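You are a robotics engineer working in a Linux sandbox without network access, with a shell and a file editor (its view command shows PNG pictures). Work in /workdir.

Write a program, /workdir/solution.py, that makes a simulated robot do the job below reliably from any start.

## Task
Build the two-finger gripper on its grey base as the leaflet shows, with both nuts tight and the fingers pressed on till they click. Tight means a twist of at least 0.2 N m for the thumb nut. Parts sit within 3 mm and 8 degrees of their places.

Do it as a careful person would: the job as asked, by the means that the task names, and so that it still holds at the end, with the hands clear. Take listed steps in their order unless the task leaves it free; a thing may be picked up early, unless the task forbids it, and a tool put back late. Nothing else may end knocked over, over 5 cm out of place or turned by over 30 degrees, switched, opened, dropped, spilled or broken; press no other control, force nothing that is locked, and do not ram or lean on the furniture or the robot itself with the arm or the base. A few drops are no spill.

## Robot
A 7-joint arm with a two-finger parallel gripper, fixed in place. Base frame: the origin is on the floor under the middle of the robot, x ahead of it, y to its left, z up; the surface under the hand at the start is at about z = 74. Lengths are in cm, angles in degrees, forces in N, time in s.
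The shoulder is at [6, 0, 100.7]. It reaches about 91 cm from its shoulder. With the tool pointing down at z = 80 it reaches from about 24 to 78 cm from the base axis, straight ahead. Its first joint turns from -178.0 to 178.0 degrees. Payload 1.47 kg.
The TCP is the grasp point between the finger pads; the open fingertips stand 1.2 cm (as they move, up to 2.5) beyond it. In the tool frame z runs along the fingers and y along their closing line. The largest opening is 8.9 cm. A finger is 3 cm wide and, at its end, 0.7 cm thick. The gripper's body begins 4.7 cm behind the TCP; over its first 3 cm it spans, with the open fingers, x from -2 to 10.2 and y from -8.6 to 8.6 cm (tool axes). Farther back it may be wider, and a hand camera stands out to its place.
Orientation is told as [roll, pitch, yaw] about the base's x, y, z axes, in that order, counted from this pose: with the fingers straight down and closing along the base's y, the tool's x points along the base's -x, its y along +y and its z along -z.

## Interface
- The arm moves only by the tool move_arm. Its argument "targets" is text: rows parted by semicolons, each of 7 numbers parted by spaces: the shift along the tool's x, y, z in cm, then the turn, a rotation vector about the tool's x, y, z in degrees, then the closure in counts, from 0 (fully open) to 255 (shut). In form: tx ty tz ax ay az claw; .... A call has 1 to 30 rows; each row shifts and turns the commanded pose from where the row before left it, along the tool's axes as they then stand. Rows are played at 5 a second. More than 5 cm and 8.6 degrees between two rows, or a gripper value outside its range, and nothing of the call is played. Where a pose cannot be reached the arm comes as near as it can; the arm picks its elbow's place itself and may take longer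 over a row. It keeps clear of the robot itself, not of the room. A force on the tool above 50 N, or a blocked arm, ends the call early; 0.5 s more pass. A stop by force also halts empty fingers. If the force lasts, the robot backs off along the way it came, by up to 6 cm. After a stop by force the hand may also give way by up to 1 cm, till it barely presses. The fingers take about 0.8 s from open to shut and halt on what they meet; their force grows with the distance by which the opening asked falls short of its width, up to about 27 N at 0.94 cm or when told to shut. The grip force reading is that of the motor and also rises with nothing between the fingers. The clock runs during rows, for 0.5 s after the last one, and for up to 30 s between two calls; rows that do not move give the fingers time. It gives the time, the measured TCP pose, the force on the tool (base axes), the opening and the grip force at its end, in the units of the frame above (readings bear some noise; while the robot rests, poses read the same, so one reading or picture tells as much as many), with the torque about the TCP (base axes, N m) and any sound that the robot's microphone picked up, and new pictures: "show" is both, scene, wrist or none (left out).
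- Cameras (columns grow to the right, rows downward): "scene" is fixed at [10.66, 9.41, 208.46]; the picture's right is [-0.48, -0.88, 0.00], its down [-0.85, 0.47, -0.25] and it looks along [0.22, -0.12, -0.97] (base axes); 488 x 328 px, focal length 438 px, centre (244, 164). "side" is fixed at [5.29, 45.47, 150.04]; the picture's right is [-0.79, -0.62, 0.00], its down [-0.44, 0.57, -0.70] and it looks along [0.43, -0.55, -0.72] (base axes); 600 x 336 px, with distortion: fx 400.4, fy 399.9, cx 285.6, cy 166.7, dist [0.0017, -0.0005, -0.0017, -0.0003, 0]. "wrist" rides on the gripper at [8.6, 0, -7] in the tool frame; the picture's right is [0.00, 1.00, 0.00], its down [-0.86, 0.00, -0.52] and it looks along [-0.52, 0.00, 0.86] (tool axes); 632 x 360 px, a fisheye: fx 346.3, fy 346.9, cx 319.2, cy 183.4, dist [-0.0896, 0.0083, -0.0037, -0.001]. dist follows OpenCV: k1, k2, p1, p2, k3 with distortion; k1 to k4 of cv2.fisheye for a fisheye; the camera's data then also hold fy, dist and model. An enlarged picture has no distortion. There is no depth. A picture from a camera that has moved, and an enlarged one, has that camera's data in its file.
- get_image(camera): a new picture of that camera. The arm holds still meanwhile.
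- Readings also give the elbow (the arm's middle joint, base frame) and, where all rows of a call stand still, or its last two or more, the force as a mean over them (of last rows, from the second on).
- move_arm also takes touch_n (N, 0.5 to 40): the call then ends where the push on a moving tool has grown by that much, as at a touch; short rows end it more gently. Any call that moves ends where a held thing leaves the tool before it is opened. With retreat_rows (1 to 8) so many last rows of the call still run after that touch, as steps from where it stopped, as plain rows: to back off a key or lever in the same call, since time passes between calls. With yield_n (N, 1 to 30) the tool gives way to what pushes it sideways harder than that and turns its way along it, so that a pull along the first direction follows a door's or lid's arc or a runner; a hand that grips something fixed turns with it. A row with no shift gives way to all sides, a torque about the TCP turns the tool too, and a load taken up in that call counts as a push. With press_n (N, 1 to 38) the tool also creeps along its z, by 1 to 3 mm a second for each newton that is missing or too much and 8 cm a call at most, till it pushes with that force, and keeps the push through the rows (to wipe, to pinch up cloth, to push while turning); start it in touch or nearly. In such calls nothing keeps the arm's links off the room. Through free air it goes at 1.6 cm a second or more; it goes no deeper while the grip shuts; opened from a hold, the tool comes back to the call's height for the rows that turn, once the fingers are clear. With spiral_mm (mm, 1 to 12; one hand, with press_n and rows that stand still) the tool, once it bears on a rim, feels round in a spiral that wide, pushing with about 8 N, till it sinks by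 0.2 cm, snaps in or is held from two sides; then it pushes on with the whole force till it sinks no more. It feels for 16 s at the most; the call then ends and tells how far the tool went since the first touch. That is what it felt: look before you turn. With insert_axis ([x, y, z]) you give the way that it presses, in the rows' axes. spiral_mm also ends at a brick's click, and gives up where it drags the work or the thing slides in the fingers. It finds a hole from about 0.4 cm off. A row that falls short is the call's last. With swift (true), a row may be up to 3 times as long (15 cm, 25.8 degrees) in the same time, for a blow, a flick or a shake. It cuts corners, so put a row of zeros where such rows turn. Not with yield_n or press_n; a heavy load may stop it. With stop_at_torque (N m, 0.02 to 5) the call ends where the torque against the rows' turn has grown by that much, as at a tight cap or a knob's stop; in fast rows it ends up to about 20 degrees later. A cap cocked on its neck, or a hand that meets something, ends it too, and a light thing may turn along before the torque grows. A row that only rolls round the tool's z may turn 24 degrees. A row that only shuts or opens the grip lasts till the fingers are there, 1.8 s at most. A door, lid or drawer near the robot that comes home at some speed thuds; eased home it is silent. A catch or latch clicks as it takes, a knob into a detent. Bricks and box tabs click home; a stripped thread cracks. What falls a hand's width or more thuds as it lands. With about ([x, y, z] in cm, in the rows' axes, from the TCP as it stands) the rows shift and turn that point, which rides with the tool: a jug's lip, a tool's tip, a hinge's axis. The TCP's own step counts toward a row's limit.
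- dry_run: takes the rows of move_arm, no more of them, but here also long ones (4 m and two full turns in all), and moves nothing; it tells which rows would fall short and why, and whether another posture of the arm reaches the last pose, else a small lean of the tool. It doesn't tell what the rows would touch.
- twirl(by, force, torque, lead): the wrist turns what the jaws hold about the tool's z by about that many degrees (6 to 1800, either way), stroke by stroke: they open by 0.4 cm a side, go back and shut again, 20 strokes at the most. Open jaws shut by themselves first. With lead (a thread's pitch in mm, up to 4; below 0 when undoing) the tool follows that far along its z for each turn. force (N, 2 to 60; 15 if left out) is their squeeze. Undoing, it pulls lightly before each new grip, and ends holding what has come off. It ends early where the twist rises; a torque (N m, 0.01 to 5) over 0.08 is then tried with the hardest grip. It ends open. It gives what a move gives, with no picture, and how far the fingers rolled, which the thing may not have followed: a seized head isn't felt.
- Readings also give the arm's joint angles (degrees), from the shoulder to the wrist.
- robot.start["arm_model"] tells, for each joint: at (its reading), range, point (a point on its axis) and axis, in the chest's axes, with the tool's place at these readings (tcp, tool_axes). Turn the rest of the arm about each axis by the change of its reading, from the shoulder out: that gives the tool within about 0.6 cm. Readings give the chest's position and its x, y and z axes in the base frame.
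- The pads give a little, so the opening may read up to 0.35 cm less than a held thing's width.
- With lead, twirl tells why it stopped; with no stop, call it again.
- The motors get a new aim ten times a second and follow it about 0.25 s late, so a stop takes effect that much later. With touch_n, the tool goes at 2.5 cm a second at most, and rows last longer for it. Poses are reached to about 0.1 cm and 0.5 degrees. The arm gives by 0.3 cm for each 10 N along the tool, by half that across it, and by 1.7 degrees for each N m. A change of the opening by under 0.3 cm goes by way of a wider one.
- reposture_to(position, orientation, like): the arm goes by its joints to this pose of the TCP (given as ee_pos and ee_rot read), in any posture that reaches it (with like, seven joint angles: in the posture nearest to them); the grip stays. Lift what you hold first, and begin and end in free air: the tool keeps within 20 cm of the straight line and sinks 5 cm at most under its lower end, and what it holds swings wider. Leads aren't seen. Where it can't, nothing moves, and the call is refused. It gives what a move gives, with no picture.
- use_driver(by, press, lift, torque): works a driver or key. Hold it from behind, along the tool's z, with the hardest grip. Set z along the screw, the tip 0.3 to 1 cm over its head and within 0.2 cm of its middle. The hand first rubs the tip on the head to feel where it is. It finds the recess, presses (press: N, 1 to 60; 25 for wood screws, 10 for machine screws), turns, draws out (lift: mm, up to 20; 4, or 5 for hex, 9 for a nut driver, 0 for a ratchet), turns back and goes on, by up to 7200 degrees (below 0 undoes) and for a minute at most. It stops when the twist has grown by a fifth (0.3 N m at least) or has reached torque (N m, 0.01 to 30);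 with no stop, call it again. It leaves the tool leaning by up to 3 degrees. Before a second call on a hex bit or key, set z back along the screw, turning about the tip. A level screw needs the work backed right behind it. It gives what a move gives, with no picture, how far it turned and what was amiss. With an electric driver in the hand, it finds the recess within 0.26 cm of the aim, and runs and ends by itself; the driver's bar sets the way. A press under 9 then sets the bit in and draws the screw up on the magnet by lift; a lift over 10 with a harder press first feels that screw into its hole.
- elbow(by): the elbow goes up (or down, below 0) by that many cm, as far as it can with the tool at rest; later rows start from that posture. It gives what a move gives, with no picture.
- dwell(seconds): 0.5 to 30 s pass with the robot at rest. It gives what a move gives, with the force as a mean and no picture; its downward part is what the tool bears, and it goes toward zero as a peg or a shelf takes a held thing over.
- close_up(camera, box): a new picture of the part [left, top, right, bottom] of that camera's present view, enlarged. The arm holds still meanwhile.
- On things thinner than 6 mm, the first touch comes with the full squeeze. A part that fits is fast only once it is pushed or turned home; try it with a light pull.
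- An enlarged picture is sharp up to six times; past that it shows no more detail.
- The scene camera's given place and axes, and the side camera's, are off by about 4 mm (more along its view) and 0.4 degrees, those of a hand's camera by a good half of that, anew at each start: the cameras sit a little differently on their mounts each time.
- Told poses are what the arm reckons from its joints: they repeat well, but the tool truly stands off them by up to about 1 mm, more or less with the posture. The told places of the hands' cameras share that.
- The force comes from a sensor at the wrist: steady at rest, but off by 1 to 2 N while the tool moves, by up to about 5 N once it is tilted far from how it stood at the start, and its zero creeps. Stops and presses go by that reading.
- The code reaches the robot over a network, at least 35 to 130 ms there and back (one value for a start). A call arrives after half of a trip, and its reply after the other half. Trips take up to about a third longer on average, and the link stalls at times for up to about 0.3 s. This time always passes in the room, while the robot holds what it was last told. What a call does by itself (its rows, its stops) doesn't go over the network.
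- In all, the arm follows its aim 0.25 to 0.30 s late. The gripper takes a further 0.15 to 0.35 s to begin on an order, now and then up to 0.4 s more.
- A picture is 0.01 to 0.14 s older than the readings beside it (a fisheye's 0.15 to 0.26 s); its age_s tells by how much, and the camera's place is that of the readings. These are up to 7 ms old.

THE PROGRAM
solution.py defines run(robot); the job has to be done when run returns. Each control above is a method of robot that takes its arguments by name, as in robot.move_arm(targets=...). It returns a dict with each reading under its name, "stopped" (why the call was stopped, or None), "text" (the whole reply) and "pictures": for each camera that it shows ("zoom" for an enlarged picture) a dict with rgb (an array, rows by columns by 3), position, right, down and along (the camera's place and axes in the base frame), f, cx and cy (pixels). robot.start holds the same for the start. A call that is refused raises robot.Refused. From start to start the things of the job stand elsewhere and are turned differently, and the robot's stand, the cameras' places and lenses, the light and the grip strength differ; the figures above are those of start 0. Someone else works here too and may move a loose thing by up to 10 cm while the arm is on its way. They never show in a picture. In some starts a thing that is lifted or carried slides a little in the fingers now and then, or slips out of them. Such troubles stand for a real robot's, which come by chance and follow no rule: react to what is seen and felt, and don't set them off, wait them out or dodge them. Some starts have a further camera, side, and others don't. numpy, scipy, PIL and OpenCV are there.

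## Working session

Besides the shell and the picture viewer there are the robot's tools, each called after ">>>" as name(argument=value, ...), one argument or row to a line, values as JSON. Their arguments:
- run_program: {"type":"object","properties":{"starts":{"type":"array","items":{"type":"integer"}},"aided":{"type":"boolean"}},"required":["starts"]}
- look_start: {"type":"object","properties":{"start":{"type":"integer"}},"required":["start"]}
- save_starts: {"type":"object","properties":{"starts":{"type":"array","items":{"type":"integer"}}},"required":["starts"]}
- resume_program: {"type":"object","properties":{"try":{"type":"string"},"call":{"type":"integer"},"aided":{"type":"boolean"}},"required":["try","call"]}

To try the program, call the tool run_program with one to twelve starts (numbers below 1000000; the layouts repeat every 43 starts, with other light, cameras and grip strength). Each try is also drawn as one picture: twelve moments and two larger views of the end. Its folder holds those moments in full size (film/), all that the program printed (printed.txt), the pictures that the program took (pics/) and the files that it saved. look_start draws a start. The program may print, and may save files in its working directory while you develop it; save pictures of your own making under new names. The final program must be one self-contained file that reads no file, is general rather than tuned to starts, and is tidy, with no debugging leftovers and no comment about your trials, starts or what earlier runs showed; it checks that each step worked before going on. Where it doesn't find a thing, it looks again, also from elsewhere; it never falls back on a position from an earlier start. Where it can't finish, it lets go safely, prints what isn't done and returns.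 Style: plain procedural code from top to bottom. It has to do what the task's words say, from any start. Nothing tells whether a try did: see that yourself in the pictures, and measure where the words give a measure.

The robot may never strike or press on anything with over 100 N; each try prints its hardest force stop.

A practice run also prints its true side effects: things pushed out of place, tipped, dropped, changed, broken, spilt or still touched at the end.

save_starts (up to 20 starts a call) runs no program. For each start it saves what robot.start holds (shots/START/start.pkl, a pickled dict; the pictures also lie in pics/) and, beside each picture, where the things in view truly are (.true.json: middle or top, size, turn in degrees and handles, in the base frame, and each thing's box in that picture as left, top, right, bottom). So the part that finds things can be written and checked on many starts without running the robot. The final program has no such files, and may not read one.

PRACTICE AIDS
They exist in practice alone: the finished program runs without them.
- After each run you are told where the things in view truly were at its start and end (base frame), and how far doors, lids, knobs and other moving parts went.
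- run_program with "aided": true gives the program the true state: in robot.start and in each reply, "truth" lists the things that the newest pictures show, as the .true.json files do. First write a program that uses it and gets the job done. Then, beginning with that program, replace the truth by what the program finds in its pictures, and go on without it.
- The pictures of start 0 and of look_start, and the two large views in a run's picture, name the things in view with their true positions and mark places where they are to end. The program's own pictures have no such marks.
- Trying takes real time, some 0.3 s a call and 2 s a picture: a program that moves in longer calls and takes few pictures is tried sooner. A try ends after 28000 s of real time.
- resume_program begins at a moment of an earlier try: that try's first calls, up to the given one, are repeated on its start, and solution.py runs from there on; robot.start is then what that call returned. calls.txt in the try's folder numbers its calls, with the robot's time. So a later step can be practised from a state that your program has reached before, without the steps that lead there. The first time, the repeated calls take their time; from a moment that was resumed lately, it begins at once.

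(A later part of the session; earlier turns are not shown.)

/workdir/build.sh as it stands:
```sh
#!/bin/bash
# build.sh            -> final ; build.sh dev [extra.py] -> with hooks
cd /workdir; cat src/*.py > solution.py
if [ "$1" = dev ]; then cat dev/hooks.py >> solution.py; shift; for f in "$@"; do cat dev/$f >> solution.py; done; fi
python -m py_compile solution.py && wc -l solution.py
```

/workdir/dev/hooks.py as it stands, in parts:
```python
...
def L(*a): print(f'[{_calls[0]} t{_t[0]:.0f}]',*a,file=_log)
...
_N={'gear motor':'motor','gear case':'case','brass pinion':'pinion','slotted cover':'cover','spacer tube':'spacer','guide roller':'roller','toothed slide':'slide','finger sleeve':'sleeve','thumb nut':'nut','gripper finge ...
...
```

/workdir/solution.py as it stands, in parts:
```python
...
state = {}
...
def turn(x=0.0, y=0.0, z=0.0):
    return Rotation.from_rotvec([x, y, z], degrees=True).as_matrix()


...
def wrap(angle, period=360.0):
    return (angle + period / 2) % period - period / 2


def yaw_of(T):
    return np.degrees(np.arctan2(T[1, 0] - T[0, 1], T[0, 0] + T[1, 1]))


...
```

```bash
cd /workdir && for d in runs/03[2-5]_start*; do cmp -s $d/solution.py solution.py || echo DIFF $d; done; ls -d runs/03[2-5]_start* | wc -l
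cat runs/03[2-5]_start*/printed.txt | sed -E 's/the (spacer|motor|case|roller|pinion|slide|cover|nut|finger|sleeve)( |\.)/the PART\2/' | sort | uniq -c
echo "tries with a slip: $(grep -l slipped runs/03[2-5]_start*/printed.txt | wc -l)"
python - <<'EOF'
import numpy as np
# start: centre x,y, base yaw, pinion yaw, slides, fingers, sleeves
D={20:(46.7,29.7,135,45,[46.4,27.6,47.0,31.8],[47.4,27.7,46.1,31.6],[45.4,31.0,48.0,28.4]),
21:(39.6,36.76,135,-132,[39.3,34.5,39.9,38.8],[40.2,34.7,39.0,38.7],[38.4,38.0,40.9,35.3]),
22:(49,3,90,-176,[50.7,4.4,47.3,1.6],[50.0,4.9,48.1,1.1],[49.0,4.8,49.0,1.1]),
23:(39.6,36.76,135,-130,[39.3,34.6,39.8,39.0],[40.2,34.7,38.9,38.8],[40.8,35.4,38.2,38.1]),
24:(50.2,33.23,135,-131,[50.6,35.4,50.0,31.0],[49.7,35.2,51.0,31.1],[49.0,34.5,51.6,31.8]),
25:(46.67,50.9,135,-46,[46.3,48.9,47.0,53.0],[47.2,49.0,46.0,52.8],[47.9,49.6,45.4,52.2]),
26:(39.6,43.83,135,-43,[39.3,41.7,39.8,45.9],[38.9,45.8,40.2,41.9],[40.9,42.5,38.3,45.1]),
27:(43.13,33.23,135,50,[42.9,31.0,43.4,35.4],[43.9,31.2,42.5,35.2],[41.9,34.5,44.5,31.8]),
28:(53.75,43.83,135,137,[54.1,45.9,53.6,41.7],[54.5,41.9,53.2,45.8],[52.5,45.1,55.1,42.5]),
29:(39.6,36.76,135,45,[39.9,38.9,39.3,34.6],[39.0,38.7,40.2,34.8],[40.8,35.4,38.4,38.1]),
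30:(49,-12,90,-179,[50.8,-10.7,47.3,-13.3],[50.0,-10.2,48.1,-13.9],[49.0,-13.9,49.1,-10.2]),
31:(53.74,36.76,135,50,[53.5,34.6,54.0,39.0],[54.4,34.8,53.1,38.9],[52.4,38.2,55.1,35.5]),
32:(49,3,90,90,[50.7,4.2,47.3,1.7],[48.0,1.2,49.9,4.8],[49.0,1.2,49.0,4.8]),
33:(53.74,36.76,135,-44,[53.5,34.6,54.1,38.8],[54.4,34.7,53.2,38.7],[55.1,35.4,52.5,38.0]),
34:(46.67,36.76,135,140,[46.5,34.5,47.0,38.9],[47.4,34.7,46.1,38.8],[48.1,35.3,45.4,38.1]),
35:(50.2,47.37,135,136,[50.5,49.5,49.9,45.3],[49.6,49.4,50.8,45.5],[48.9,48.7,51.4,46.1]),
36:(39.6,43.83,135,-138,[39.9,46.0,39.2,41.8],[39.0,45.8,40.2,42.0],[40.8,42.6,38.4,45.1]),
37:(39.6,43.83,135,-132,[39.4,41.7,39.9,46.0],[39.0,45.9,40.3,41.9],[40.9,42.5,38.3,45.2]),
38:(50.2,26.16,135,-46,[50.5,28.3,49.9,24.1],[49.6,28.1,50.8,24.3],[49.0,27.5,51.4,24.9]),
39:(49,-12,90,91,[50.7,-10.7,47.3,-13.3],[49.9,-10.2,48.1,-13.8],[49.0,-10.2,49.0,-13.8]),
40:(49,3,90,-86,[47.3,1.7,50.8,4.5],[48.1,1.2,50.0,5.0],[49.0,1.1,49.1,5.0]),
41:(49,3,90,-88,[47.3,1.7,50.7,4.3],[48.0,1.2,49.9,4.8],[48.9,1.3,49.0,4.8]),
42:(57.28,33.23,135,141,[57.5,35.5,57.0,31.1],[57.9,31.3,56.6,35.3],[56.0,34.6,58.6,32.0])}
nom=[(-1.257,1.705),(-1.805,0.931),(-1.805,0)]
worst=np.zeros(4)
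for s,(x,y,a,p,*G) in D.items():
    e=[]
    for g,n in zip(G,nom):
        z=(np.array(g[::2])-x+1j*(np.array(g[1::2])-y))*np.exp(-1j*np.radians(a))
        e.append(10*np.minimum(abs(z-complex(*n)),abs(z+complex(*n))).max())
    e.append(abs((p-a+45)%90-45)); worst=np.maximum(worst,e)
print('worst: slide, finger, sleeve (mm), pinion (deg):',worst.round(1))
EOF
grep -n -i -E "trial|start [0-9]|earlier|debug|truth|open\(" solution.py
```

```text
23
     23 The gripper is built.
      2 Trying again: the PART doesn't sit right.
     21 Trying again: the PART has slipped out of the fingers.
      3 Trying again: the PART is no longer where it was.
      2 Trying again: the arm doesn't get there.
      1 Trying again: the fingers don't close properly on the PART.
tries with a slip: 12
worst: slide, finger, sleeve (mm), pinion (deg): [2.6 2.7 2.4 6. ]
```

```bash
cd /workdir && cat > dev/ends.py <<'EOF'
import numpy as np
D={20:(46.67,29.69,135,45,[46.4,27.6,47.0,31.8],[47.4,27.7,46.1,31.6],[45.4,31.0,48.0,28.4]),
21:(39.6,36.76,135,-132,[39.3,34.5,39.9,38.8],[40.2,34.7,39.0,38.7],[38.4,38.0,40.9,35.3]),
22:(49,3,90,-176,[50.7,4.4,47.3,1.6],[50.0,4.9,48.1,1.1],[49.0,4.8,49.0,1.1]),
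23:(39.6,36.76,135,-130,[39.3,34.6,39.8,39.0],[40.2,34.7,38.9,38.8],[40.8,35.4,38.2,38.1]),
24:(50.2,33.23,135,-131,[50.6,35.4,50.0,31.0],[49.7,35.2,51.0,31.1],[49.0,34.5,51.6,31.8]),
25:(46.67,50.9,135,-46,[46.3,48.9,47.0,53.0],[47.2,49.0,46.0,52.8],[47.9,49.6,45.4,52.2]),
26:(39.6,43.83,135,-43,[39.3,41.7,39.8,45.9],[38.9,45.8,40.2,41.9],[40.9,42.5,38.3,45.1]),
27:(43.13,33.23,135,50,[42.9,31.0,43.4,35.4],[43.9,31.2,42.5,35.2],[41.9,34.5,44.5,31.8]),
28:(53.74,43.83,135,137,[54.1,45.9,53.6,41.7],[54.5,41.9,53.2,45.8],[52.5,45.1,55.1,42.5]),
29:(39.6,36.76,135,45,[39.9,38.9,39.3,34.6],[39.0,38.7,40.2,34.8],[40.8,35.4,38.4,38.1]),
30:(49,-12,90,-179,[50.8,-10.7,47.3,-13.3],[50.0,-10.2,48.1,-13.9],[49.0,-13.9,49.1,-10.2]),
31:(53.74,36.76,135,50,[53.5,34.6,54.0,39.0],[54.4,34.8,53.1,38.9],[52.4,38.2,55.1,35.5]),
32:(49,3,90,90,[50.7,4.2,47.3,1.7],[48.0,1.2,49.9,4.8],[49.0,1.2,49.0,4.8]),
33:(53.74,36.76,135,-44,[53.5,34.6,54.1,38.8],[54.4,34.7,53.2,38.7],[55.1,35.4,52.5,38.0]),
34:(46.67,36.76,135,140,[46.5,34.5,47.0,38.9],[47.4,34.7,46.1,38.8],[48.1,35.3,45.4,38.1]),
35:(50.2,47.37,135,136,[50.5,49.5,49.9,45.3],[49.6,49.4,50.8,45.5],[48.9,48.7,51.4,46.1]),
36:(39.6,43.83,135,-138,[39.9,46.0,39.2,41.8],[39.0,45.8,40.2,42.0],[40.8,42.6,38.4,45.1]),
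37:(39.6,43.83,135,-132,[39.4,41.7,39.9,46.0],[39.0,45.9,40.3,41.9],[40.9,42.5,38.3,45.2]),
38:(50.2,26.16,135,-46,[50.5,28.3,49.9,24.1],[49.6,28.1,50.8,24.3],[49.0,27.5,51.4,24.9]),
39:(49,-12,90,91,[50.7,-10.7,47.3,-13.3],[49.9,-10.2,48.1,-13.8],[49.0,-10.2,49.0,-13.8]),
40:(49,3,90,-86,[47.3,1.7,50.8,4.5],[48.1,1.2,50.0,5.0],[49.0,1.1,49.1,5.0]),
41:(49,3,90,-88,[47.3,1.7,50.7,4.3],[48.0,1.2,49.9,4.8],[48.9,1.3,49.0,4.8]),
42:(57.28,33.23,135,141,[57.5,35.5,57.0,31.1],[57.9,31.3,56.6,35.3],[56.0,34.6,58.6,32.0])}
nom=[(-1.257,1.705),(-1.805,0.931),(-1.805,0)]
for s,(x,y,a,p,*G) in D.items():
    out=[]
    for g,n in zip(G,nom):
        z=(np.array(g[::2])-x+1j*(np.array(g[1::2])-y))*np.exp(-1j*np.radians(a))
        z=np.array(sorted(z,key=lambda c:c.real))*(1,-1)-complex(*n)
        out.append(' '.join(f'({10*c.real:+.1f},{10*c.imag:+.1f})' for c in z))
    print(s,f'pinion {(p-a+45)%90-45:+d}',' | '.join(out))
EOF
python dev/ends.py; cat dev/hooks.py; cat dev/lg.sh dev/ev.sh
```

```text
20 pinion +0 (-0.3,-0.4) (-0.0,+0.2) | (-1.2,-0.4) (+0.5,+0.2) | (-0.5,-0.3) (-0.2,+0.3)
21 pinion +3 (-1.3,+1.1) (+0.3,-0.5) | (-0.8,+1.0) (+0.1,+0.2) | (-1.5,+1.1) (+0.8,+0.3)
22 pinion +4 (-1.4,-0.0) (-1.4,-0.0) | (-0.9,-0.3) (-1.0,+0.7) | (-0.9,-0.0) (+0.1,-0.0)
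23 pinion +5 (-0.6,+0.3) (-1.9,+0.2) | (-0.8,+1.0) (-1.3,+0.2) | (-0.1,+1.1) (-1.3,-0.4)
24 pinion +4 (-1.8,+0.1) (+0.1,+1.1) | (-2.7,+0.1) (+0.6,+1.1) | (-2.0,+0.2) (+0.6,+0.5)
25 pinion -1 (+1.0,-0.3) (+0.1,+0.1) | (+0.9,+0.4) (-0.1,-0.6) | (+0.2,+0.5) (-0.1,+0.2)
26 pinion +2 (-0.4,+0.1) (-0.7,-1.0) | (+0.2,+0.1) (-0.8,-0.3) | (-0.5,+0.2) (-0.1,-0.2)
27 pinion +5 (-1.6,+0.3) (-0.9,+0.2) | (-1.7,-0.4) (-0.3,+0.2) | (-1.7,+0.4) (+0.4,+0.3)
28 pinion +2 (-1.5,-1.0) (+0.5,+0.1) | (-1.0,-1.0) (+0.3,+0.8) | (-1.0,-0.2) (+0.3,+0.2)
29 pinion +0 (-0.6,+0.3) (-0.4,+0.2) | (-0.1,+0.3) (+0.1,+0.2) | (-0.1,+1.1) (+0.1,+1.0)
30 pinion +1 (-0.4,-0.0) (-0.4,+0.9) | (-1.0,-0.3) (+0.0,+0.7) | (-1.0,-0.0) (+0.0,+1.0)
31 pinion +5 (-1.0,-0.1) (-1.4,+0.6) | (-0.5,-0.1) (-1.6,+1.3) | (-0.5,-0.7) (-1.6,+0.7)
32 pinion +0 (-0.4,-0.0) (+0.6,-0.0) | (+0.0,+0.7) (+0.1,-0.3) | (+0.0,-0.0) (+0.1,-0.0)
33 pinion +1 (-1.0,-0.1) (+0.7,-0.1) | (-1.2,+0.6) (+0.5,+0.6) | (-1.2,-0.0) (+0.5,-0.0)
34 pinion +5 (-2.2,+0.1) (-0.2,+0.4) | (-1.7,+0.1) (-0.4,+1.1) | (-2.4,+0.2) (-0.4,+0.5)
35 pinion +1 (+0.1,-0.3) (-0.4,+0.1) | (+0.6,-0.3) (-0.5,+0.8) | (+0.6,+0.5) (-0.5,+0.2)
36 pinion -3 (+1.0,+0.1) (-0.7,+0.4) | (+0.9,-0.6) (-0.1,+0.4) | (+0.9,+0.2) (+0.6,+0.5)
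37 pinion +3 (-1.1,-0.6) (-0.7,+0.4) | (-0.5,-0.6) (-0.8,+1.1) | (-0.5,+0.2) (-0.8,+0.5)
38 pinion -1 (+0.1,-0.4) (-0.4,+0.2) | (+0.7,-0.4) (+0.1,+0.2) | (+0.7,+0.4) (+0.1,+1.0)
39 pinion +1 (-0.4,-0.0) (-0.4,-0.0) | (+0.0,-0.3) (+0.0,-0.3) | (+0.0,-0.0) (+0.0,-0.0)
40 pinion +4 (-0.4,-0.0) (-2.4,+0.9) | (+0.0,-0.3) (-2.0,+0.7) | (-0.9,-0.0) (-2.0,+1.0)
41 pinion +2 (-0.4,-0.0) (-0.4,-0.0) | (+0.0,+0.7) (+0.1,-0.3) | (+1.0,+1.0) (+0.1,-0.0)
42 pinion +6 (-0.5,-0.0) (-1.9,+0.6) | (+0.0,-0.0) (-1.4,+0.5) | (+0.0,-0.6) (-0.7,+0.6)
# ---- dev hooks
import pickle,time,re
TMAX=[3600]; _n=[0]; _log=open('log.txt','a',buffering=1); _calls=[0]; _t=[0]
def L(*a): print(f'[{_calls[0]} t{_t[0]:.0f}]',*a,file=_log)
def P6(T): return ' '.join(f'{v:.2f}' for v in T[:3,3])+' | '+' '.join(f'{v:.1f}' for v in rotvec(T))
def leans(tool): up=tool[2,:3]; return f"p{np.degrees(np.arctan2(up[0],-up[2])):.0f} r{np.degrees(np.arcsin(up[1])):.0f}"
def dump(name='state'): pickle.dump({k:v for k,v in state.items() if k not in('robot','lens')},open(name+'.pkl','wb'))
class Spy:
    def __init__(s,r): s.r=r; s.start=r.start; s.Refused=r.Refused
    def __getattr__(s,name):
        def f(**k):
            _calls[0]+=1
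            if _t[0]>TMAX[0]: raise SystemExit('dev time limit')
            try: r=getattr(s.r,name)(**k)
            except s.r.Refused as e: L('REFUSED',name,e); raise
            _t[0]=r.get('t',_t[0]); _truth[0]=r.get('truth') or _truth[0]
            if name not in('close_up','get_image'):
                extra=[l.split('; the commanded')[0].replace('the force on the tool changed by as much as was asked','touch') for l in r['text'].split('\n') if l and not re.match(r'(t|ee_pos|ee_rot|wrist_force|ft_torque|width|grip_force|joint angles|elbow|chest position|chest axes|mean force|truth|joints allow.*):',l)]
                o={a:b for a,b in k.items() if a not in('targets','position','orientation','like')}
                loc=' '.join(f'{v:.2f}' for v in apply(inv(state['base']),r['ee_pos'])) if 'base' in state else r['ee_pos']
                q=r['joint angles']
                L('  .',name[:4],k['targets'].count(';')+1 if 'targets' in k else '',o or '',loc,'F',r.get('mean force',r['wrist_force']),'M',r['ft_torque'],'w',r['width'],'g',r['grip_force'],f'q3 {q[2]:.0f} q7 {q[6]:.0f}',' / '.join(extra)[:400])
            return r
        return f
_mv=make_view
def make_view(picture,tool,width):
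    v=_mv(picture,tool,width); _n[0]+=1; v['n']=_n[0]
    pickle.dump(dict(picture,rgb=cv2.imencode('.png',picture['rgb'])[1],tool=tool,width=width,correction=state['correction'],tag=state.get('tag'),st={k:state.get(k) for k in('base','built','loose','held')}),open(f'v{_n[0]:03d}.pkl','wb'))
    return v
_fit=fit; _quiet=[0]; _fits=open('fits.pkl','ab',buffering=0)
def fit(kind,T,views,spread,others=(),axes=np.eye(3)):
    r=_fit(kind,T,views,spread,others,axes)
    if not _quiet[0]:
        d=(middle_of(kind,r[0])-middle_of(kind,T))@axes; a=rotvec(r[0]@inv(T))@axes
        L('   fit',kind,'v',views[0]['n'],f'{r[1]:.2f}',d.round(2),a.round(1))
        pickle.dump((views[0]['n'],kind,T,r[0],r[1],spread,others,axes),_fits)
    return r
_search=search
def search(kind,views,rest,centre,extent,count):
    _quiet[0]+=1; r=_search(kind,views,rest,centre,extent,count); _quiet[0]-=1
    if len(views)>1 and r and extent and r[0][0]>.3: L('   search',kind,f'tilt {tilt_of(rest):.0f}',len(views),'views',[round(float(s),2) for s,T in r[:4]],apply(inv(state['base']),middle_of(kind,r[0][1])).round(1))
    if len(views)==1 and r:
        L('   search',kind,'v',views[0]['n'],[round(float(s),2) for s,T in r[:4]],(middle_of(kind,r[0][1])-centre).round(2))
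        pickle.dump((views[0]['n'],kind,r[0][1],r[0][1],r[0][0],None,(),None),_fits)
    return r
_travel=travel
def travel(goal,detours=2):
    if detours<2: L('   detour',detours)
    return _travel(goal,detours)
_kind=['']; _truth=[[]]
_N={'gear motor':'motor','gear case':'case','brass pinion':'pinion','slotted cover':'cover','spacer tube':'spacer','guide roller':'roller','toothed slide':'slide','finger sleeve':'sleeve','thumb nut':'nut','gripper finger':'finger'}
def tr(kind):
    for t in _truth[0]:
        if _N.get(t['name'])==kind: L('TRUTH',kind,apply(inv(state['base']),t['centre']).round(2),'yaw',round(wrap(t['yaw']-yaw_of(state['base'])),1),'tilt',t['tilt'],t['foot_top_z'])
def traced(name):
    g=globals()[name]
    def f(*a,**k):
        state['tag']=name
        L(name,*[x for x in a if isinstance(x,(str,int,float))]); q=name=='hunt'; _quiet[0]+=q; r=g(*a,**k); _quiet[0]-=q
        if name=='plan_grasp': L('   ->',P6(inv(state['base'])@r['tool']@pose(rotation=DOWN)),r['width'],np.round(r['centre'],1),r['final'],f"{leans(r['tool'])} stretch {stretch(r['tool']):.1f} danger {danger(danger_maps(),r['tool'],hand_points(r['opening'])):.0f}")
        if name=='plan_put_down': L('   ->',P6(inv(state['base'])@r[0]@pose(rotation=DOWN)),f"{leans(r[0])} part tilt {tilt_of(r[0]@state['held'][1]):.0f} -> {tilt_of(r[1]):.0f} danger {danger(danger_maps(),r[0],hand_points(state['width']+1)):.0f}")
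        if name in('examine','hunt'): L('   ->',name,f'{r[0]:.2f}',*(() if r[1] is None else (apply(inv(state['base']),middle_of(a[0],r[1])).round(1),f'tilt {tilt_of(r[1]):.0f}',f'v{_n[0]}'))); r[1] is None or [pickle.dump((_n[0]-i,a[0],r[1],r[1],r[0],None,assembly(),None),_fits) for i in range(3)]
        if name=='strange_spots': L('   ->',[apply(inv(state['base']),p)[:2].round().tolist() for p in r])
        if name=='inspect_seat': L('   ->',None if r is None else P6(r))
        if name=='final_check':
            for k in 'cover nut finger sleeve'.split(): tr(k)
        if name in('survey','build_in','tighten'): dump(f'state{_calls[0]}')
        if name in('build_in','tighten','find_again'): tr(_kind[0])
        if name=='take': _kind[0]=a[0]
        return r
    globals()[name]=f
for _k in 'find_base calibrate survey take plan_grasp put_down line_up insert build_in tighten find_again press_home plan_put_down inspect_seat take_up_play confirm final_check reach_for examine hunt strange_spots'.split(): traced(_k)
_Trouble=Trouble
class Trouble(_Trouble):
    def __init__(s,m):
        L('TROUBLE',m); super().__init__(m); dump(f'trouble{_calls[0]}')
        if 'base' in state: tr(_kind[0])

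def resume(robot,f):
    robot=Spy(robot); state.update(pickle.load(open(f,'rb'))); state['robot']=robot; state.setdefault('rests',{}); state.setdefault('tight',set()); state.setdefault('tried',[]); state['twins']={k:twins(k) for k in COUNT}; state['rests']={}; state.setdefault('plan',None)
    state['lens']=robot.get_image(camera='wrist')['pictures']['wrist']
    return robot

_run=run
def run(robot):
    import resource
    _run(Spy(robot)); L('END rss',resource.getrusage(0).ru_maxrss//1000,'cpu',round(time.process_time()))
#!/bin/bash
# lg.sh run : compact log
grep -v 'plan_grasp\|move 1 ' /workdir/runs/$1/log.txt | sed 's/ q3.*q7 [-0-9]*//; s/ M \[[^]]*\]//; s/{.touch_n.: \([0-9.]*\)}/T\1/; s/  */ /g' | cut -c1-${W:-150}
#!/bin/bash
# ev.sh run : events only
grep -v '   \. \|   fit \|plan_grasp\|reach_for\|\] confirm\|\] insert\|\] hunt\|\] strange\|\] examine\|plan_put_down\|take_up_play\|\] build_in\|press_home\|search .* v [0-9]' /workdir/runs/$1/log.txt | sed 's/  */ /g; s/ \[7[0-9.]*, [0-9.]*\]$//; s/ t[0-9]*\]/]/' | uniq | cut -c1-${W:-130}
```

```bash
cd /workdir && for r in runs/030_start*; do echo "== $r"; grep -E "TRUTH (motor|pinion|slide|finger|sleeve)|\] (build_in|final_check)" $r/log.txt | grep TRUTH | sed 's/  */ /g; s/ t[0-9]*\]/]/; s/TRUTH //; s/ tilt.*//' | awk '{k=$2; if (1) print}' | grep -E "\[ ?-?[0-2]\.[0-9]* +-?[0-2]\.[0-9]* +([3-9]|1[0-9])\." | tr '\n' ';' | cut -c1-1100; echo; done
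```

```text
== runs/030_start100
[104] motor [-0.07 0.15 3.88] yaw -90.4;[168] pinion [0.07 0.29 6.38] yaw 89.9;[184] slide [ 1.3 -1.41 6.88] yaw 179.7;[200] slide [ 1.29 -1.49 6.88] yaw 179.7;[200] slide [-1.24 1.92 6.88] yaw -0.3;[396] finger [ 1.81 -0.79 10.18] yaw -179.6;[415] finger [-1.87 1.07 10.18] yaw 0.5;[415] finger [ 1.79 -0.8 10.18] yaw -179.5;[436] sleeve [ 1.88 0.04 12.48] yaw -0.6;[458] sleeve [ 1.98 0.05 12.48] yaw -0.4;[458] sleeve [-1.76 0.29 12.48] yaw 0.6;[467] finger [-1.77 1.08 10.18] yaw 0.5;[467] finger [ 1.96 -0.86 10.18] yaw 179.5;[467] sleeve [-1.78 0.24 12.48] yaw 0.5;

== runs/030_start102
[101] motor [-0.05 0.02 3.93] yaw 90.3;[193] pinion [-0.11 0.07 6.43] yaw -90.9;[209] slide [-1.22 1.76 6.93] yaw 0.3;[225] slide [-1.23 1.75 6.93] yaw 0.3;[225] slide [ 1.26 -1.7 6.93] yaw -179.7;[433] finger [-1.86 0.94 10.23] yaw -0.5;[467] finger [-1.89 0.96 10.23] yaw -0.7;[467] finger [ 1.73 -0.94 10.23] yaw -178.7;[516] sleeve [-1.83 -0.03 12.53] yaw 0.5;[565] sleeve [-1.87 -0.02 12.53] yaw 0.4;[574] finger [-1.82 0.94 10.23] yaw 0.5;[574] finger [ 1.8 -0.94 10.23] yaw -178.5;[574] sleeve [ 1.86 -0.02 12.53] yaw -179.5;[574] sleeve [-1.82 -0.05 12.53] yaw 0.5;

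== runs/030_start104
[103] motor [ 0.03 -0.05 3.85] yaw 90.1;[170] pinion [0. 0.07 6.35] yaw -179.7;[186] slide [ 1.23 -1.61 6.85] yaw 180.0;[202] slide [ 1.23 -1.69 6.85] yaw -179.7;[202] slide [-1.33 1.69 6.85] yaw 0.3;[399] finger [ 1.85 -1.03 10.15] yaw -178.9;[420] finger [-1.77 0.9 10.15] yaw 0.1;[420] finger [ 1.84 -1. 10.15] yaw -178.9;[471] sleeve [-1.69 -0.13 12.45] yaw -179.9;[471] sleeve [ 1.91 -0.06 12.45] yaw -178.9;[480] finger [-1.7 0.86 10.15] yaw 0.2;[480] finger [ 1.91 -1.04 10.15] yaw -178.8;[480] sleeve [-1.7 -0.13 12.45] yaw -179.8;[480] sleeve [ 1.91 -0.05 12.45] yaw -178.8;

== runs/030_start105
[104] motor [0. 0.05 3.9 ] yaw 179.9;

== runs/030_start89
[130] motor [-0.04 -0.06 3.86] yaw 0.4;[197] pinion [0. 0.09 6.36] yaw -88.6;[213] slide [ 1.31 -1.7 6.86] yaw -179.9;[229] slide [ 1.27 -1.64 6.86] yaw -179.7;[229] slide [-1.24 1.75 6.86] yaw 0.3;[427] finger [ 1.9 -1.02 10.16] yaw -180.0;[448] finger [-1.81 0.89 10.16] yaw 0.1;[448] finger [ 1.89 -1. 10.16] yaw -179.9;[469] sleeve [ 1.87 -0.06 12.46] yaw 180.0;[490] sleeve [-1.79 -0.02 12.46] yaw -179.9;[490] sleeve [ 1.81 -0.11 12.46] yaw -179.9;[499] finger [-1.78 0.93 10.16] yaw 0.1;[499] finger [ 1.93 -0.97 10.16] yaw -179.9;[499] sleeve [-1.78 0.03 12.46] yaw -179.9;[499] sleeve [ 1.82 -0.07 12.46] yaw -179.9;

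== runs/030_start97
[101] motor [-0.11 0.09 3.85] yaw -0.1;[168] pinion [-0.07 0.03 6.35] yaw -91.0;[184] slide [ 1.09 -1.49 6.85] yaw 179.9;[200] slide [ 1.16 -1.57 6.85] yaw -180.0;[200] slide [-1.32 1.75 6.85] yaw 0.0;[405] finger [ 1.71 -0.86 10.15] yaw 179.0;[435] finger [-1.89 0.97 10.15] yaw 1.9;[435] finger [ 1.65 -0.87 10.15] yaw 178.9;[484] sleeve [-1.86 -0. 12.45] yaw 1.0;[484] sleeve [ 1.74 0.06 12.45] yaw -1.0;[493] finger [-1.88 0.92 10.15] yaw 1.0;[493] finger [ 1.65 -0.92 10.15] yaw 179.0;[493] sleeve [-1.88 -0.07 12.45] yaw 1.0;[493] sleeve [ 1.72 0. 12.45] yaw -1.0;

== runs/030_start98
[101] motor [0.01 0.09 3.83] yaw 90.1;[171] pinion [-0.1 0.18 6.33] yaw 180.0;[187] slide [-1.35 1.89 6.83] yaw 0.0;[203] slide [-1.32 1.86 6.83] yaw 0.0;[203] slide [ 1.16 -1.46 6.83] yaw -180.0;[397] finger [ 1.77 -0.88 10.13] yaw -179.9;[417] finger [ 1.76 -0.82 10.13] yaw -179.8;[417] finger [-1.85 0.94 10.13] yaw 0.2;[467] sleeve [-1.81 0.11 12.43] yaw -0.8;[504] sleeve [-1.87 0.04 12.43] yaw -0.8;[504] sleeve [ 1.81 0.05 12.43] yaw -179.8;[513] finger [ 1.85 -0.92 10.13] yaw -179.9;[513] finger [-1.77 0.98 10.13] yaw -0.9;[513] sleeve [-1.83 0.06 12.43] yaw -0.9;[513] sleeve [ 1.84 0.07 12.43] yaw -179.9;

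== runs/030_start99
[129] motor [0.12 0.11 3.89] yaw 179.9;[198] pinion [0.13 0.11 6.39] yaw 1.8;[214] slide [-1.11 1.78 6.89] yaw -0.4;[230] slide [ 1.49 -1.61 6.89] yaw 179.8;[230] slide [-1.04 1.8 6.89] yaw -0.2;[445] finger [ 1.91 -0.8 10.19] yaw -179.4;[468] finger [-1.72 1.03 10.19] yaw 1.8;[468] finger [ 1.95 -0.82 10.19] yaw -179.2;[491] sleeve [-1.74 0.03 12.49] yaw -0.3;[522] sleeve [ 1.85 0.05 12.49] yaw -0.3;[522] sleeve [-1.83 0.07 12.49] yaw -0.3;[531] finger [-1.76 1.04 10.19] yaw 2.7;[531] finger [ 1.9 -0.82 10.19] yaw -179.3;[531] sleeve [ 1.91 0.03 12.49] yaw -0.3;[531] sleeve [-1.77 0.05 12.49] yaw -0.3;
```

```bash
cd /workdir && grep -n -A7 "take_up_play" runs/030_start97/log.txt | sed 's/ q3.*q7 [-0-9]*//; s/ M \[[^]]*\]//; s/  */ /g' | cut -c1-170 | head -50
```

```text
624:[401 t843] take_up_play finger 1
625-[402 t843] fit base_to_cover v 74 0.72 [ 0.01 -0. 0. ] [0. 0. 0.1]
626-[402 t843] fit finger v 74 0.91 [-0.01 -0.03 -0.02] [ 0. 0. -0.1]
627-[403 t845] . move 2 1.74 0.12 11.26 F [-0.3, -0.26, 0.16] w 2.68 g 0.0 
628-[403 t845] confirm finger 1
629-[404 t847] . move 6 1.74 0.17 17.77 F [-0.43, -0.49, 0.12] w 2.68 g 0.0 
630-[405 t847] fit base_to_cover v 75 0.77 [-0.01 0.03 0. ] [0. 0. 0.1]
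631-[405 t847] fit finger v 75 0.85 [-0.01 -0. 0.03] [ 0. 0. -0.2]
--
682:[431 t908] take_up_play finger 0
683-[432 t908] fit base_to_cover v 81 0.68 [-0.01 0.04 0. ] [0. 0. 0.2]
684-[432 t908] fit finger v 81 0.88 [-0.02 -0.01 0.01] [ 0. 0. -0.1]
685-[433 t910] . move 2 -1.85 0.05 11.30 F [-0.52, -0.6, 0.17] w 2.68 g 0.1 
686-[433 t910] confirm finger 0
687-[434 t912] . move 6 -1.87 0.07 17.81 F [-0.62, -0.36, -0.01] w 2.68 g 0.0 
688-[435 t912] fit base_to_cover v 82 0.71 [-0.03 -0. 0. ] [ 0. 0. -0.1]
689-[435 t912] fit finger v 82 0.92 [-0.01 0.01 0.01] [0. 0. 0.2]
--
717:[448 t938] take_up_play sleeve 1
718-[449 t938] fit base_to_cover v 86 0.75 [0.03 0.01 0. ] [ 0. 0. -0.]
719-[449 t938] fit sleeve v 86 0.86 [-0.01 -0.03 -0.01] [0. 0. 0.]
720-[450 t939] . move 4 {'touch_n': 3} 1.69 0.11 14.46 F [-0.76, 0.21, 5.12] w 1.51 g 28.1 
721-[451 t941] . move 2 1.70 0.12 14.47 F [-0.47, -0.42, 0.1] w 2.52 g 0.1 
722-[451 t941] confirm sleeve 1
723-[452 t943] . move 5 1.77 -0.01 18.18 F [-0.49, -0.34, -0.04] w 2.52 g 0.0 
724-[453 t943] fit base_to_cover v 87 0.70 [ 0.01 -0.01 0. ] [ 0. 0. -0.]
--
775:[479 t1001] take_up_play sleeve 0
776-[480 t1001] fit base_to_cover v 93 0.74 [-0.02 0.01 0. ] [0. 0. 0.]
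777-[480 t1001] fit sleeve v 93 0.86 [ 0. -0.02 -0.01] [ 0. 0. -0.4]
778-[481 t1002] . move 4 {'touch_n': 3} -1.85 0.04 14.53 F [-0.13, -0.82, 0.32] w 2.29 g 27.8 
779-[482 t1004] . move 2 -1.85 0.04 14.53 F [-0.14, -0.37, 0.15] w 3.31 g 0.1 
780-[482 t1004] confirm sleeve 0
781-[483 t1005] . move 4 -1.86 0.03 18.10 F [-0.51, -0.62, -0.07] w 3.31 g 0.0 
782-[484 t1005] fit base_to_cover v 94 0.75 [-0.02 0.01 0. ] [ 0. 0. -0.1]
```

```bash
cd /workdir && cp solution.py final_23of23.py && cp -r src src_035 && cat > dev/x8.py <<'EOF'

_mv2=make_view
def make_view(picture,tool,width):
    if state.get('built') and any(k=='motor' for k,_ in state['built']):
        out=[]
        for t in _truth[0]:
            k=_N.get(t['name']); c=np.array(t['centre'])
            if k in('motor','pinion','slide','finger','sleeve') and norm((c-state['base'][:3,3])[:2])<3.5:
                a=round(yaw_of(state['base'])/45)*45
                if k=='motor' or 'o' not in state: state.setdefault('o',c[:2])
                p=turn(z=-a)[:2,:2]@(c[:2]-state['base'][:2,3])
                out.append(f"{k}({p[0]:.2f},{p[1]:.2f},{c[2]-74:.1f} y{wrap(t['yaw']-a,90):.1f})")
        L('GEAR',state.get('tag'),*out)
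    return _mv2(picture,tool,width)
EOF
./build.sh dev x8.py
```

```text
1898 solution.py
```

>>> run_program(
  starts=[24,34,40,42],
  aided=true,
)

```text
start 24: the program ran to its end; ended at 1356 s after 670 calls; force stops 0; side effects: none; picture: runs/036_start24/film.png
truly, at the start (base frame, cm): gear motor middle [24.7, 42.0, 76.8], turned -78.0 degrees; gear case middle [36.6, 57.5, 74.9], turned 117.0 degrees; brass pinion middle [59.4, 9.4, 75.1], turned -79.0 degrees; slotted cover middle [70.5, 29.5, 75.4], turned -42.0 degrees; spacer tube middle [30.3, 38.7, 75.8], turned 88.0 degrees; guide roller middle [61.6, 29.0, 74.6], turned 170.0 degrees; toothed slide middle [52.7, 43.8, 75.6], turned -117.0 degrees; finger sleeve middle [33.9, 24.3, 75.2], turned -54.0 degrees; spacer tube middle [22.0, 50.3, 75.8], turned 147.0 degrees; guide roller middle [47.7, 25.4, 74.6], turned 4.0 degrees; toothed slide middle [47.3, 15.0, 75.6], turned -163.0 degrees; finger sleeve middle [40.9, 39.5, 75.2], turned -51.0 degrees; thumb nut middle [14.4, 42.2, 75.2], turned 94.0 degrees; gripper finger middle [46.7, 48.0, 77.1], turned 69.0 degrees; thumb nut middle [41.1, 22.6, 75.2], turned 91.0 degrees; gripper finger middle [52.4, 19.8, 77.1], turned -87.0 degrees
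truly, at the end (base frame, cm): gear motor middle [50.2, 33.2, 77.8], turned 135.0 degrees; gear case middle [50.2, 33.2, 79.5], turned 135.0 degrees; brass pinion middle [50.3, 33.2, 80.3], turned -131.0 degrees; slotted cover middle [50.2, 33.2, 80.6], turned -45.0 degrees; spacer tube middle [46.2, 37.2, 76.8], turned -108.0 degrees; guide roller middle [54.2, 29.3, 79.8], turned 112.0 degrees; toothed slide middle [50.0, 31.0, 80.8], turned 135.0 degrees; finger sleeve middle [12.0, 14.1, 5.4], turned 137.0 degrees; spacer tube middle [54.2, 29.2, 76.8], turned 27.0 degrees; guide roller middle [46.2, 37.2, 79.7], turned -104.0 degrees; toothed slide middle [50.5, 35.3, 80.7], turned -45.0 degrees; finger sleeve middle [51.6, 31.8, 86.4], turned 135.0 degrees; thumb nut middle [46.2, 37.2, 82.0], turned 118.0 degrees; gripper finger middle [49.6, 35.2, 84.1], turned -44.0 degrees; thumb nut middle [54.2, 29.3, 82.0], turned -49.0 degrees; gripper finger middle [50.9, 31.2, 84.1], turned 135.0 degrees
Trying again: the case is no longer where it was.
Trying again: the slide has slipped out of the fingers.
Trying again: the sleeve has slipped out of the fingers.
Stopped: a sleeve is nowhere to be seen. Not done: sleeve.

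start 34: the program ran to its end; ended at 993 s after 487 calls; force stops 0; side effects: none; picture: runs/036_start34/film.png
truly, at the start (base frame, cm): gear motor middle [26.2, 38.6, 76.8], turned -93.0 degrees; gear case middle [34.3, 61.7, 74.9], turned -36.0 degrees; brass pinion middle [39.7, 30.6, 75.1], turned -144.0 degrees; slotted cover middle [66.0, 29.8, 75.4], turned -37.0 degrees; spacer tube middle [27.0, 46.1, 75.8], turned -12.0 degrees; guide roller middle [44.9, 50.5, 74.6], turned 77.0 degrees; toothed slide middle [55.5, 45.6, 75.6], turned 128.0 degrees; finger sleeve middle [35.7, 46.7, 75.2], turned -37.0 degrees; spacer tube middle [10.4, 48.6, 75.8], turned 175.0 degrees; guide roller middle [25.4, 50.6, 74.6], turned -65.0 degrees; toothed slide middle [74.3, 19.2, 75.6], turned 133.0 degrees; finger sleeve middle [36.5, 24.7, 75.2], turned -47.0 degrees; thumb nut middle [19.8, 43.0, 75.2], turned 62.0 degrees; gripper finger middle [52.5, 24.7, 77.1], turned -139.0 degrees; thumb nut middle [24.3, 31.8, 75.2], turned 131.0 degrees; gripper finger middle [60.2, 16.7, 77.1], turned 75.0 degrees
truly, at the end (base frame, cm): gear motor middle [46.7, 36.8, 77.8], turned 135.0 degrees; gear case middle [46.7, 36.8, 79.5], turned 135.0 degrees; brass pinion middle [46.7, 36.8, 80.3], turned 135.0 degrees; slotted cover middle [46.7, 36.8, 80.6], turned -45.0 degrees; spacer tube middle [50.7, 32.8, 76.8], turned -146.0 degrees; guide roller middle [42.7, 40.7, 79.7], turned 168.0 degrees; toothed slide middle [46.4, 34.6, 80.8], turned 135.0 degrees; finger sleeve middle [47.9, 35.4, 86.4], turned 136.0 degrees; spacer tube middle [42.7, 40.8, 76.8], turned -80.0 degrees; guide roller middle [50.6, 32.8, 79.8], turned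 176.0 degrees; toothed slide middle [47.0, 38.9, 80.7], turned -45.0 degrees; finger sleeve middle [45.5, 38.1, 86.4], turned -45.0 degrees; thumb nut middle [50.6, 32.8, 82.0], turned -49.0 degrees; gripper finger middle [47.3, 34.8, 84.1], turned 136.0 degrees; thumb nut middle [42.7, 40.7, 82.0], turned 98.0 degrees; gripper finger middle [46.1, 38.7, 84.1], turned -44.0 degrees
The gripper is built.

start 40: the program ran to its end; ended at 1075 s after 505 calls; force stops 0; side effects: none; picture: runs/036_start40/film.png
truly, at the start (base frame, cm): gear motor middle [61.7, 29.9, 76.8], turned 121.0 degrees; gear case middle [55.2, 18.0, 74.9], turned 123.0 degrees; brass pinion middle [55.9, -5.8, 75.1], turned 142.0 degrees; slotted cover middle [56.7, -18.2, 75.4], turned -77.0 degrees; spacer tube middle [58.8, 3.3, 75.8], turned -122.0 degrees; guide roller middle [40.7, -1.2, 74.6], turned -5.0 degrees; toothed slide middle [27.1, 6.7, 75.6], turned 108.0 degrees; finger sleeve middle [40.7, 11.8, 75.2], turned -81.0 degrees; spacer tube middle [39.5, 28.0, 75.8], turned 169.0 degrees; guide roller middle [35.0, -8.3, 74.6], turned -106.0 degrees; toothed slide middle [30.6, -4.2, 75.6], turned -175.0 degrees; finger sleeve middle [36.1, 20.4, 75.2], turned -89.0 degrees; thumb nut middle [40.4, 22.4, 75.2], turned 84.0 degrees; gripper finger middle [47.7, -11.0, 77.1], turned -93.0 degrees; thumb nut middle [45.3, 30.9, 75.2], turned 86.0 degrees; gripper finger middle [33.1, 37.0, 77.1], turned -148.0 degrees
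truly, at the end (base frame, cm): gear motor middle [49.0, 3.0, 77.8], turned 180.0 degrees; gear case middle [49.0, 3.0, 79.5], turned -90.0 degrees; brass pinion middle [49.0, 3.0, 80.3], turned -93.0 degrees; slotted cover middle [49.0, 3.0, 80.6], turned 90.0 degrees; spacer tube middle [49.0, -2.6, 76.8], turned -167.0 degrees; guide roller middle [49.0, -2.6, 79.7], turned 56.0 degrees; toothed slide middle [47.3, 1.8, 80.7], turned 90.0 degrees; finger sleeve middle [49.0, 1.1, 86.4], turned 90.0 degrees; spacer tube middle [49.0, 8.7, 76.8], turned -177.0 degrees; guide roller middle [49.0, 8.6, 79.8], turned 46.0 degrees; toothed slide middle [50.8, 4.1, 80.8], turned -90.0 degrees; finger sleeve middle [49.1, 4.6, 86.4], turned -90.0 degrees; thumb nut middle [49.0, 8.6, 82.0], turned 117.0 degrees; gripper finger middle [48.0, 1.2, 84.1], turned 88.0 degrees; thumb nut middle [49.0, -2.6, 82.0], turned -74.0 degrees; gripper finger middle [50.0, 4.6, 84.1], turned -88.0 degrees
Trying again: the nut is no longer where it was.
The gripper is built.

start 42: the program ran to its end; ended at 1250 s after 625 calls; force stops 0; side effects: none; picture: runs/036_start42/film.png
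truly, at the start (base frame, cm): gear motor middle [66.6, 40.3, 76.8], turned 75.0 degrees; gear case middle [50.0, 65.8, 74.9], turned 58.0 degrees; brass pinion middle [66.9, -2.9, 75.1], turned 166.0 degrees; slotted cover middle [69.5, 15.3, 75.4], turned -45.0 degrees; spacer tube middle [50.7, 27.4, 75.8], turned -175.0 degrees; guide roller middle [49.7, 49.0, 74.6], turned 86.0 degrees; toothed slide middle [72.2, 26.1, 75.6], turned -166.0 degrees; finger sleeve middle [49.0, 22.9, 75.2], turned -80.0 degrees; spacer tube middle [37.9, 49.7, 75.8], turned 36.0 degrees; guide roller middle [18.4, 40.9, 74.6], turned 165.0 degrees; toothed slide middle [46.5, 17.4, 75.6], turned 101.0 degrees; finger sleeve middle [39.7, 40.9, 75.2], turned -70.0 degrees; thumb nut middle [54.5, 44.3, 75.2], turned -106.0 degrees; gripper finger middle [45.1, 37.9, 77.1], turned -4.0 degrees; thumb nut middle [40.6, 46.8, 75.2], turned -60.0 degrees; gripper finger middle [32.6, 32.6, 77.1], turned -120.0 degrees
truly, at the end (base frame, cm): gear motor middle [57.3, 33.2, 77.8], turned -45.0 degrees; gear case middle [57.3, 33.3, 79.5], turned -45.0 degrees; brass pinion middle [57.3, 33.3, 80.3], turned 137.0 degrees; slotted cover middle [57.3, 33.3, 80.6], turned -45.0 degrees; spacer tube middle [61.3, 29.3, 76.8], turned 81.0 degrees; guide roller middle [61.3, 29.3, 79.7], turned -7.0 degrees; toothed slide middle [57.6, 35.4, 80.8], turned -45.0 degrees; finger sleeve middle [56.0, 34.6, 86.4], turned 135.0 degrees; spacer tube middle [53.3, 37.2, 76.8], turned 50.0 degrees; guide roller middle [53.3, 37.2, 79.8], turned -146.0 degrees; toothed slide middle [57.0, 31.2, 80.7], turned 134.0 degrees; finger sleeve middle [58.6, 32.0, 86.4], turned 136.0 degrees; thumb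 nut middle [53.3, 37.2, 82.0], turned -85.0 degrees; gripper finger middle [57.9, 31.3, 84.1], turned 137.0 degrees; thumb nut middle [61.2, 29.3, 82.0], turned 151.0 degrees; gripper finger middle [56.7, 35.3, 84.1], turned -45.0 degrees
Trying again: the case is no longer where it was.
Trying again: the case has slipped out of the fingers.
Trying again: the pinion has slipped out of the fingers.
Trying again: the cover has slipped out of the fingers.
The gripper is built.
```

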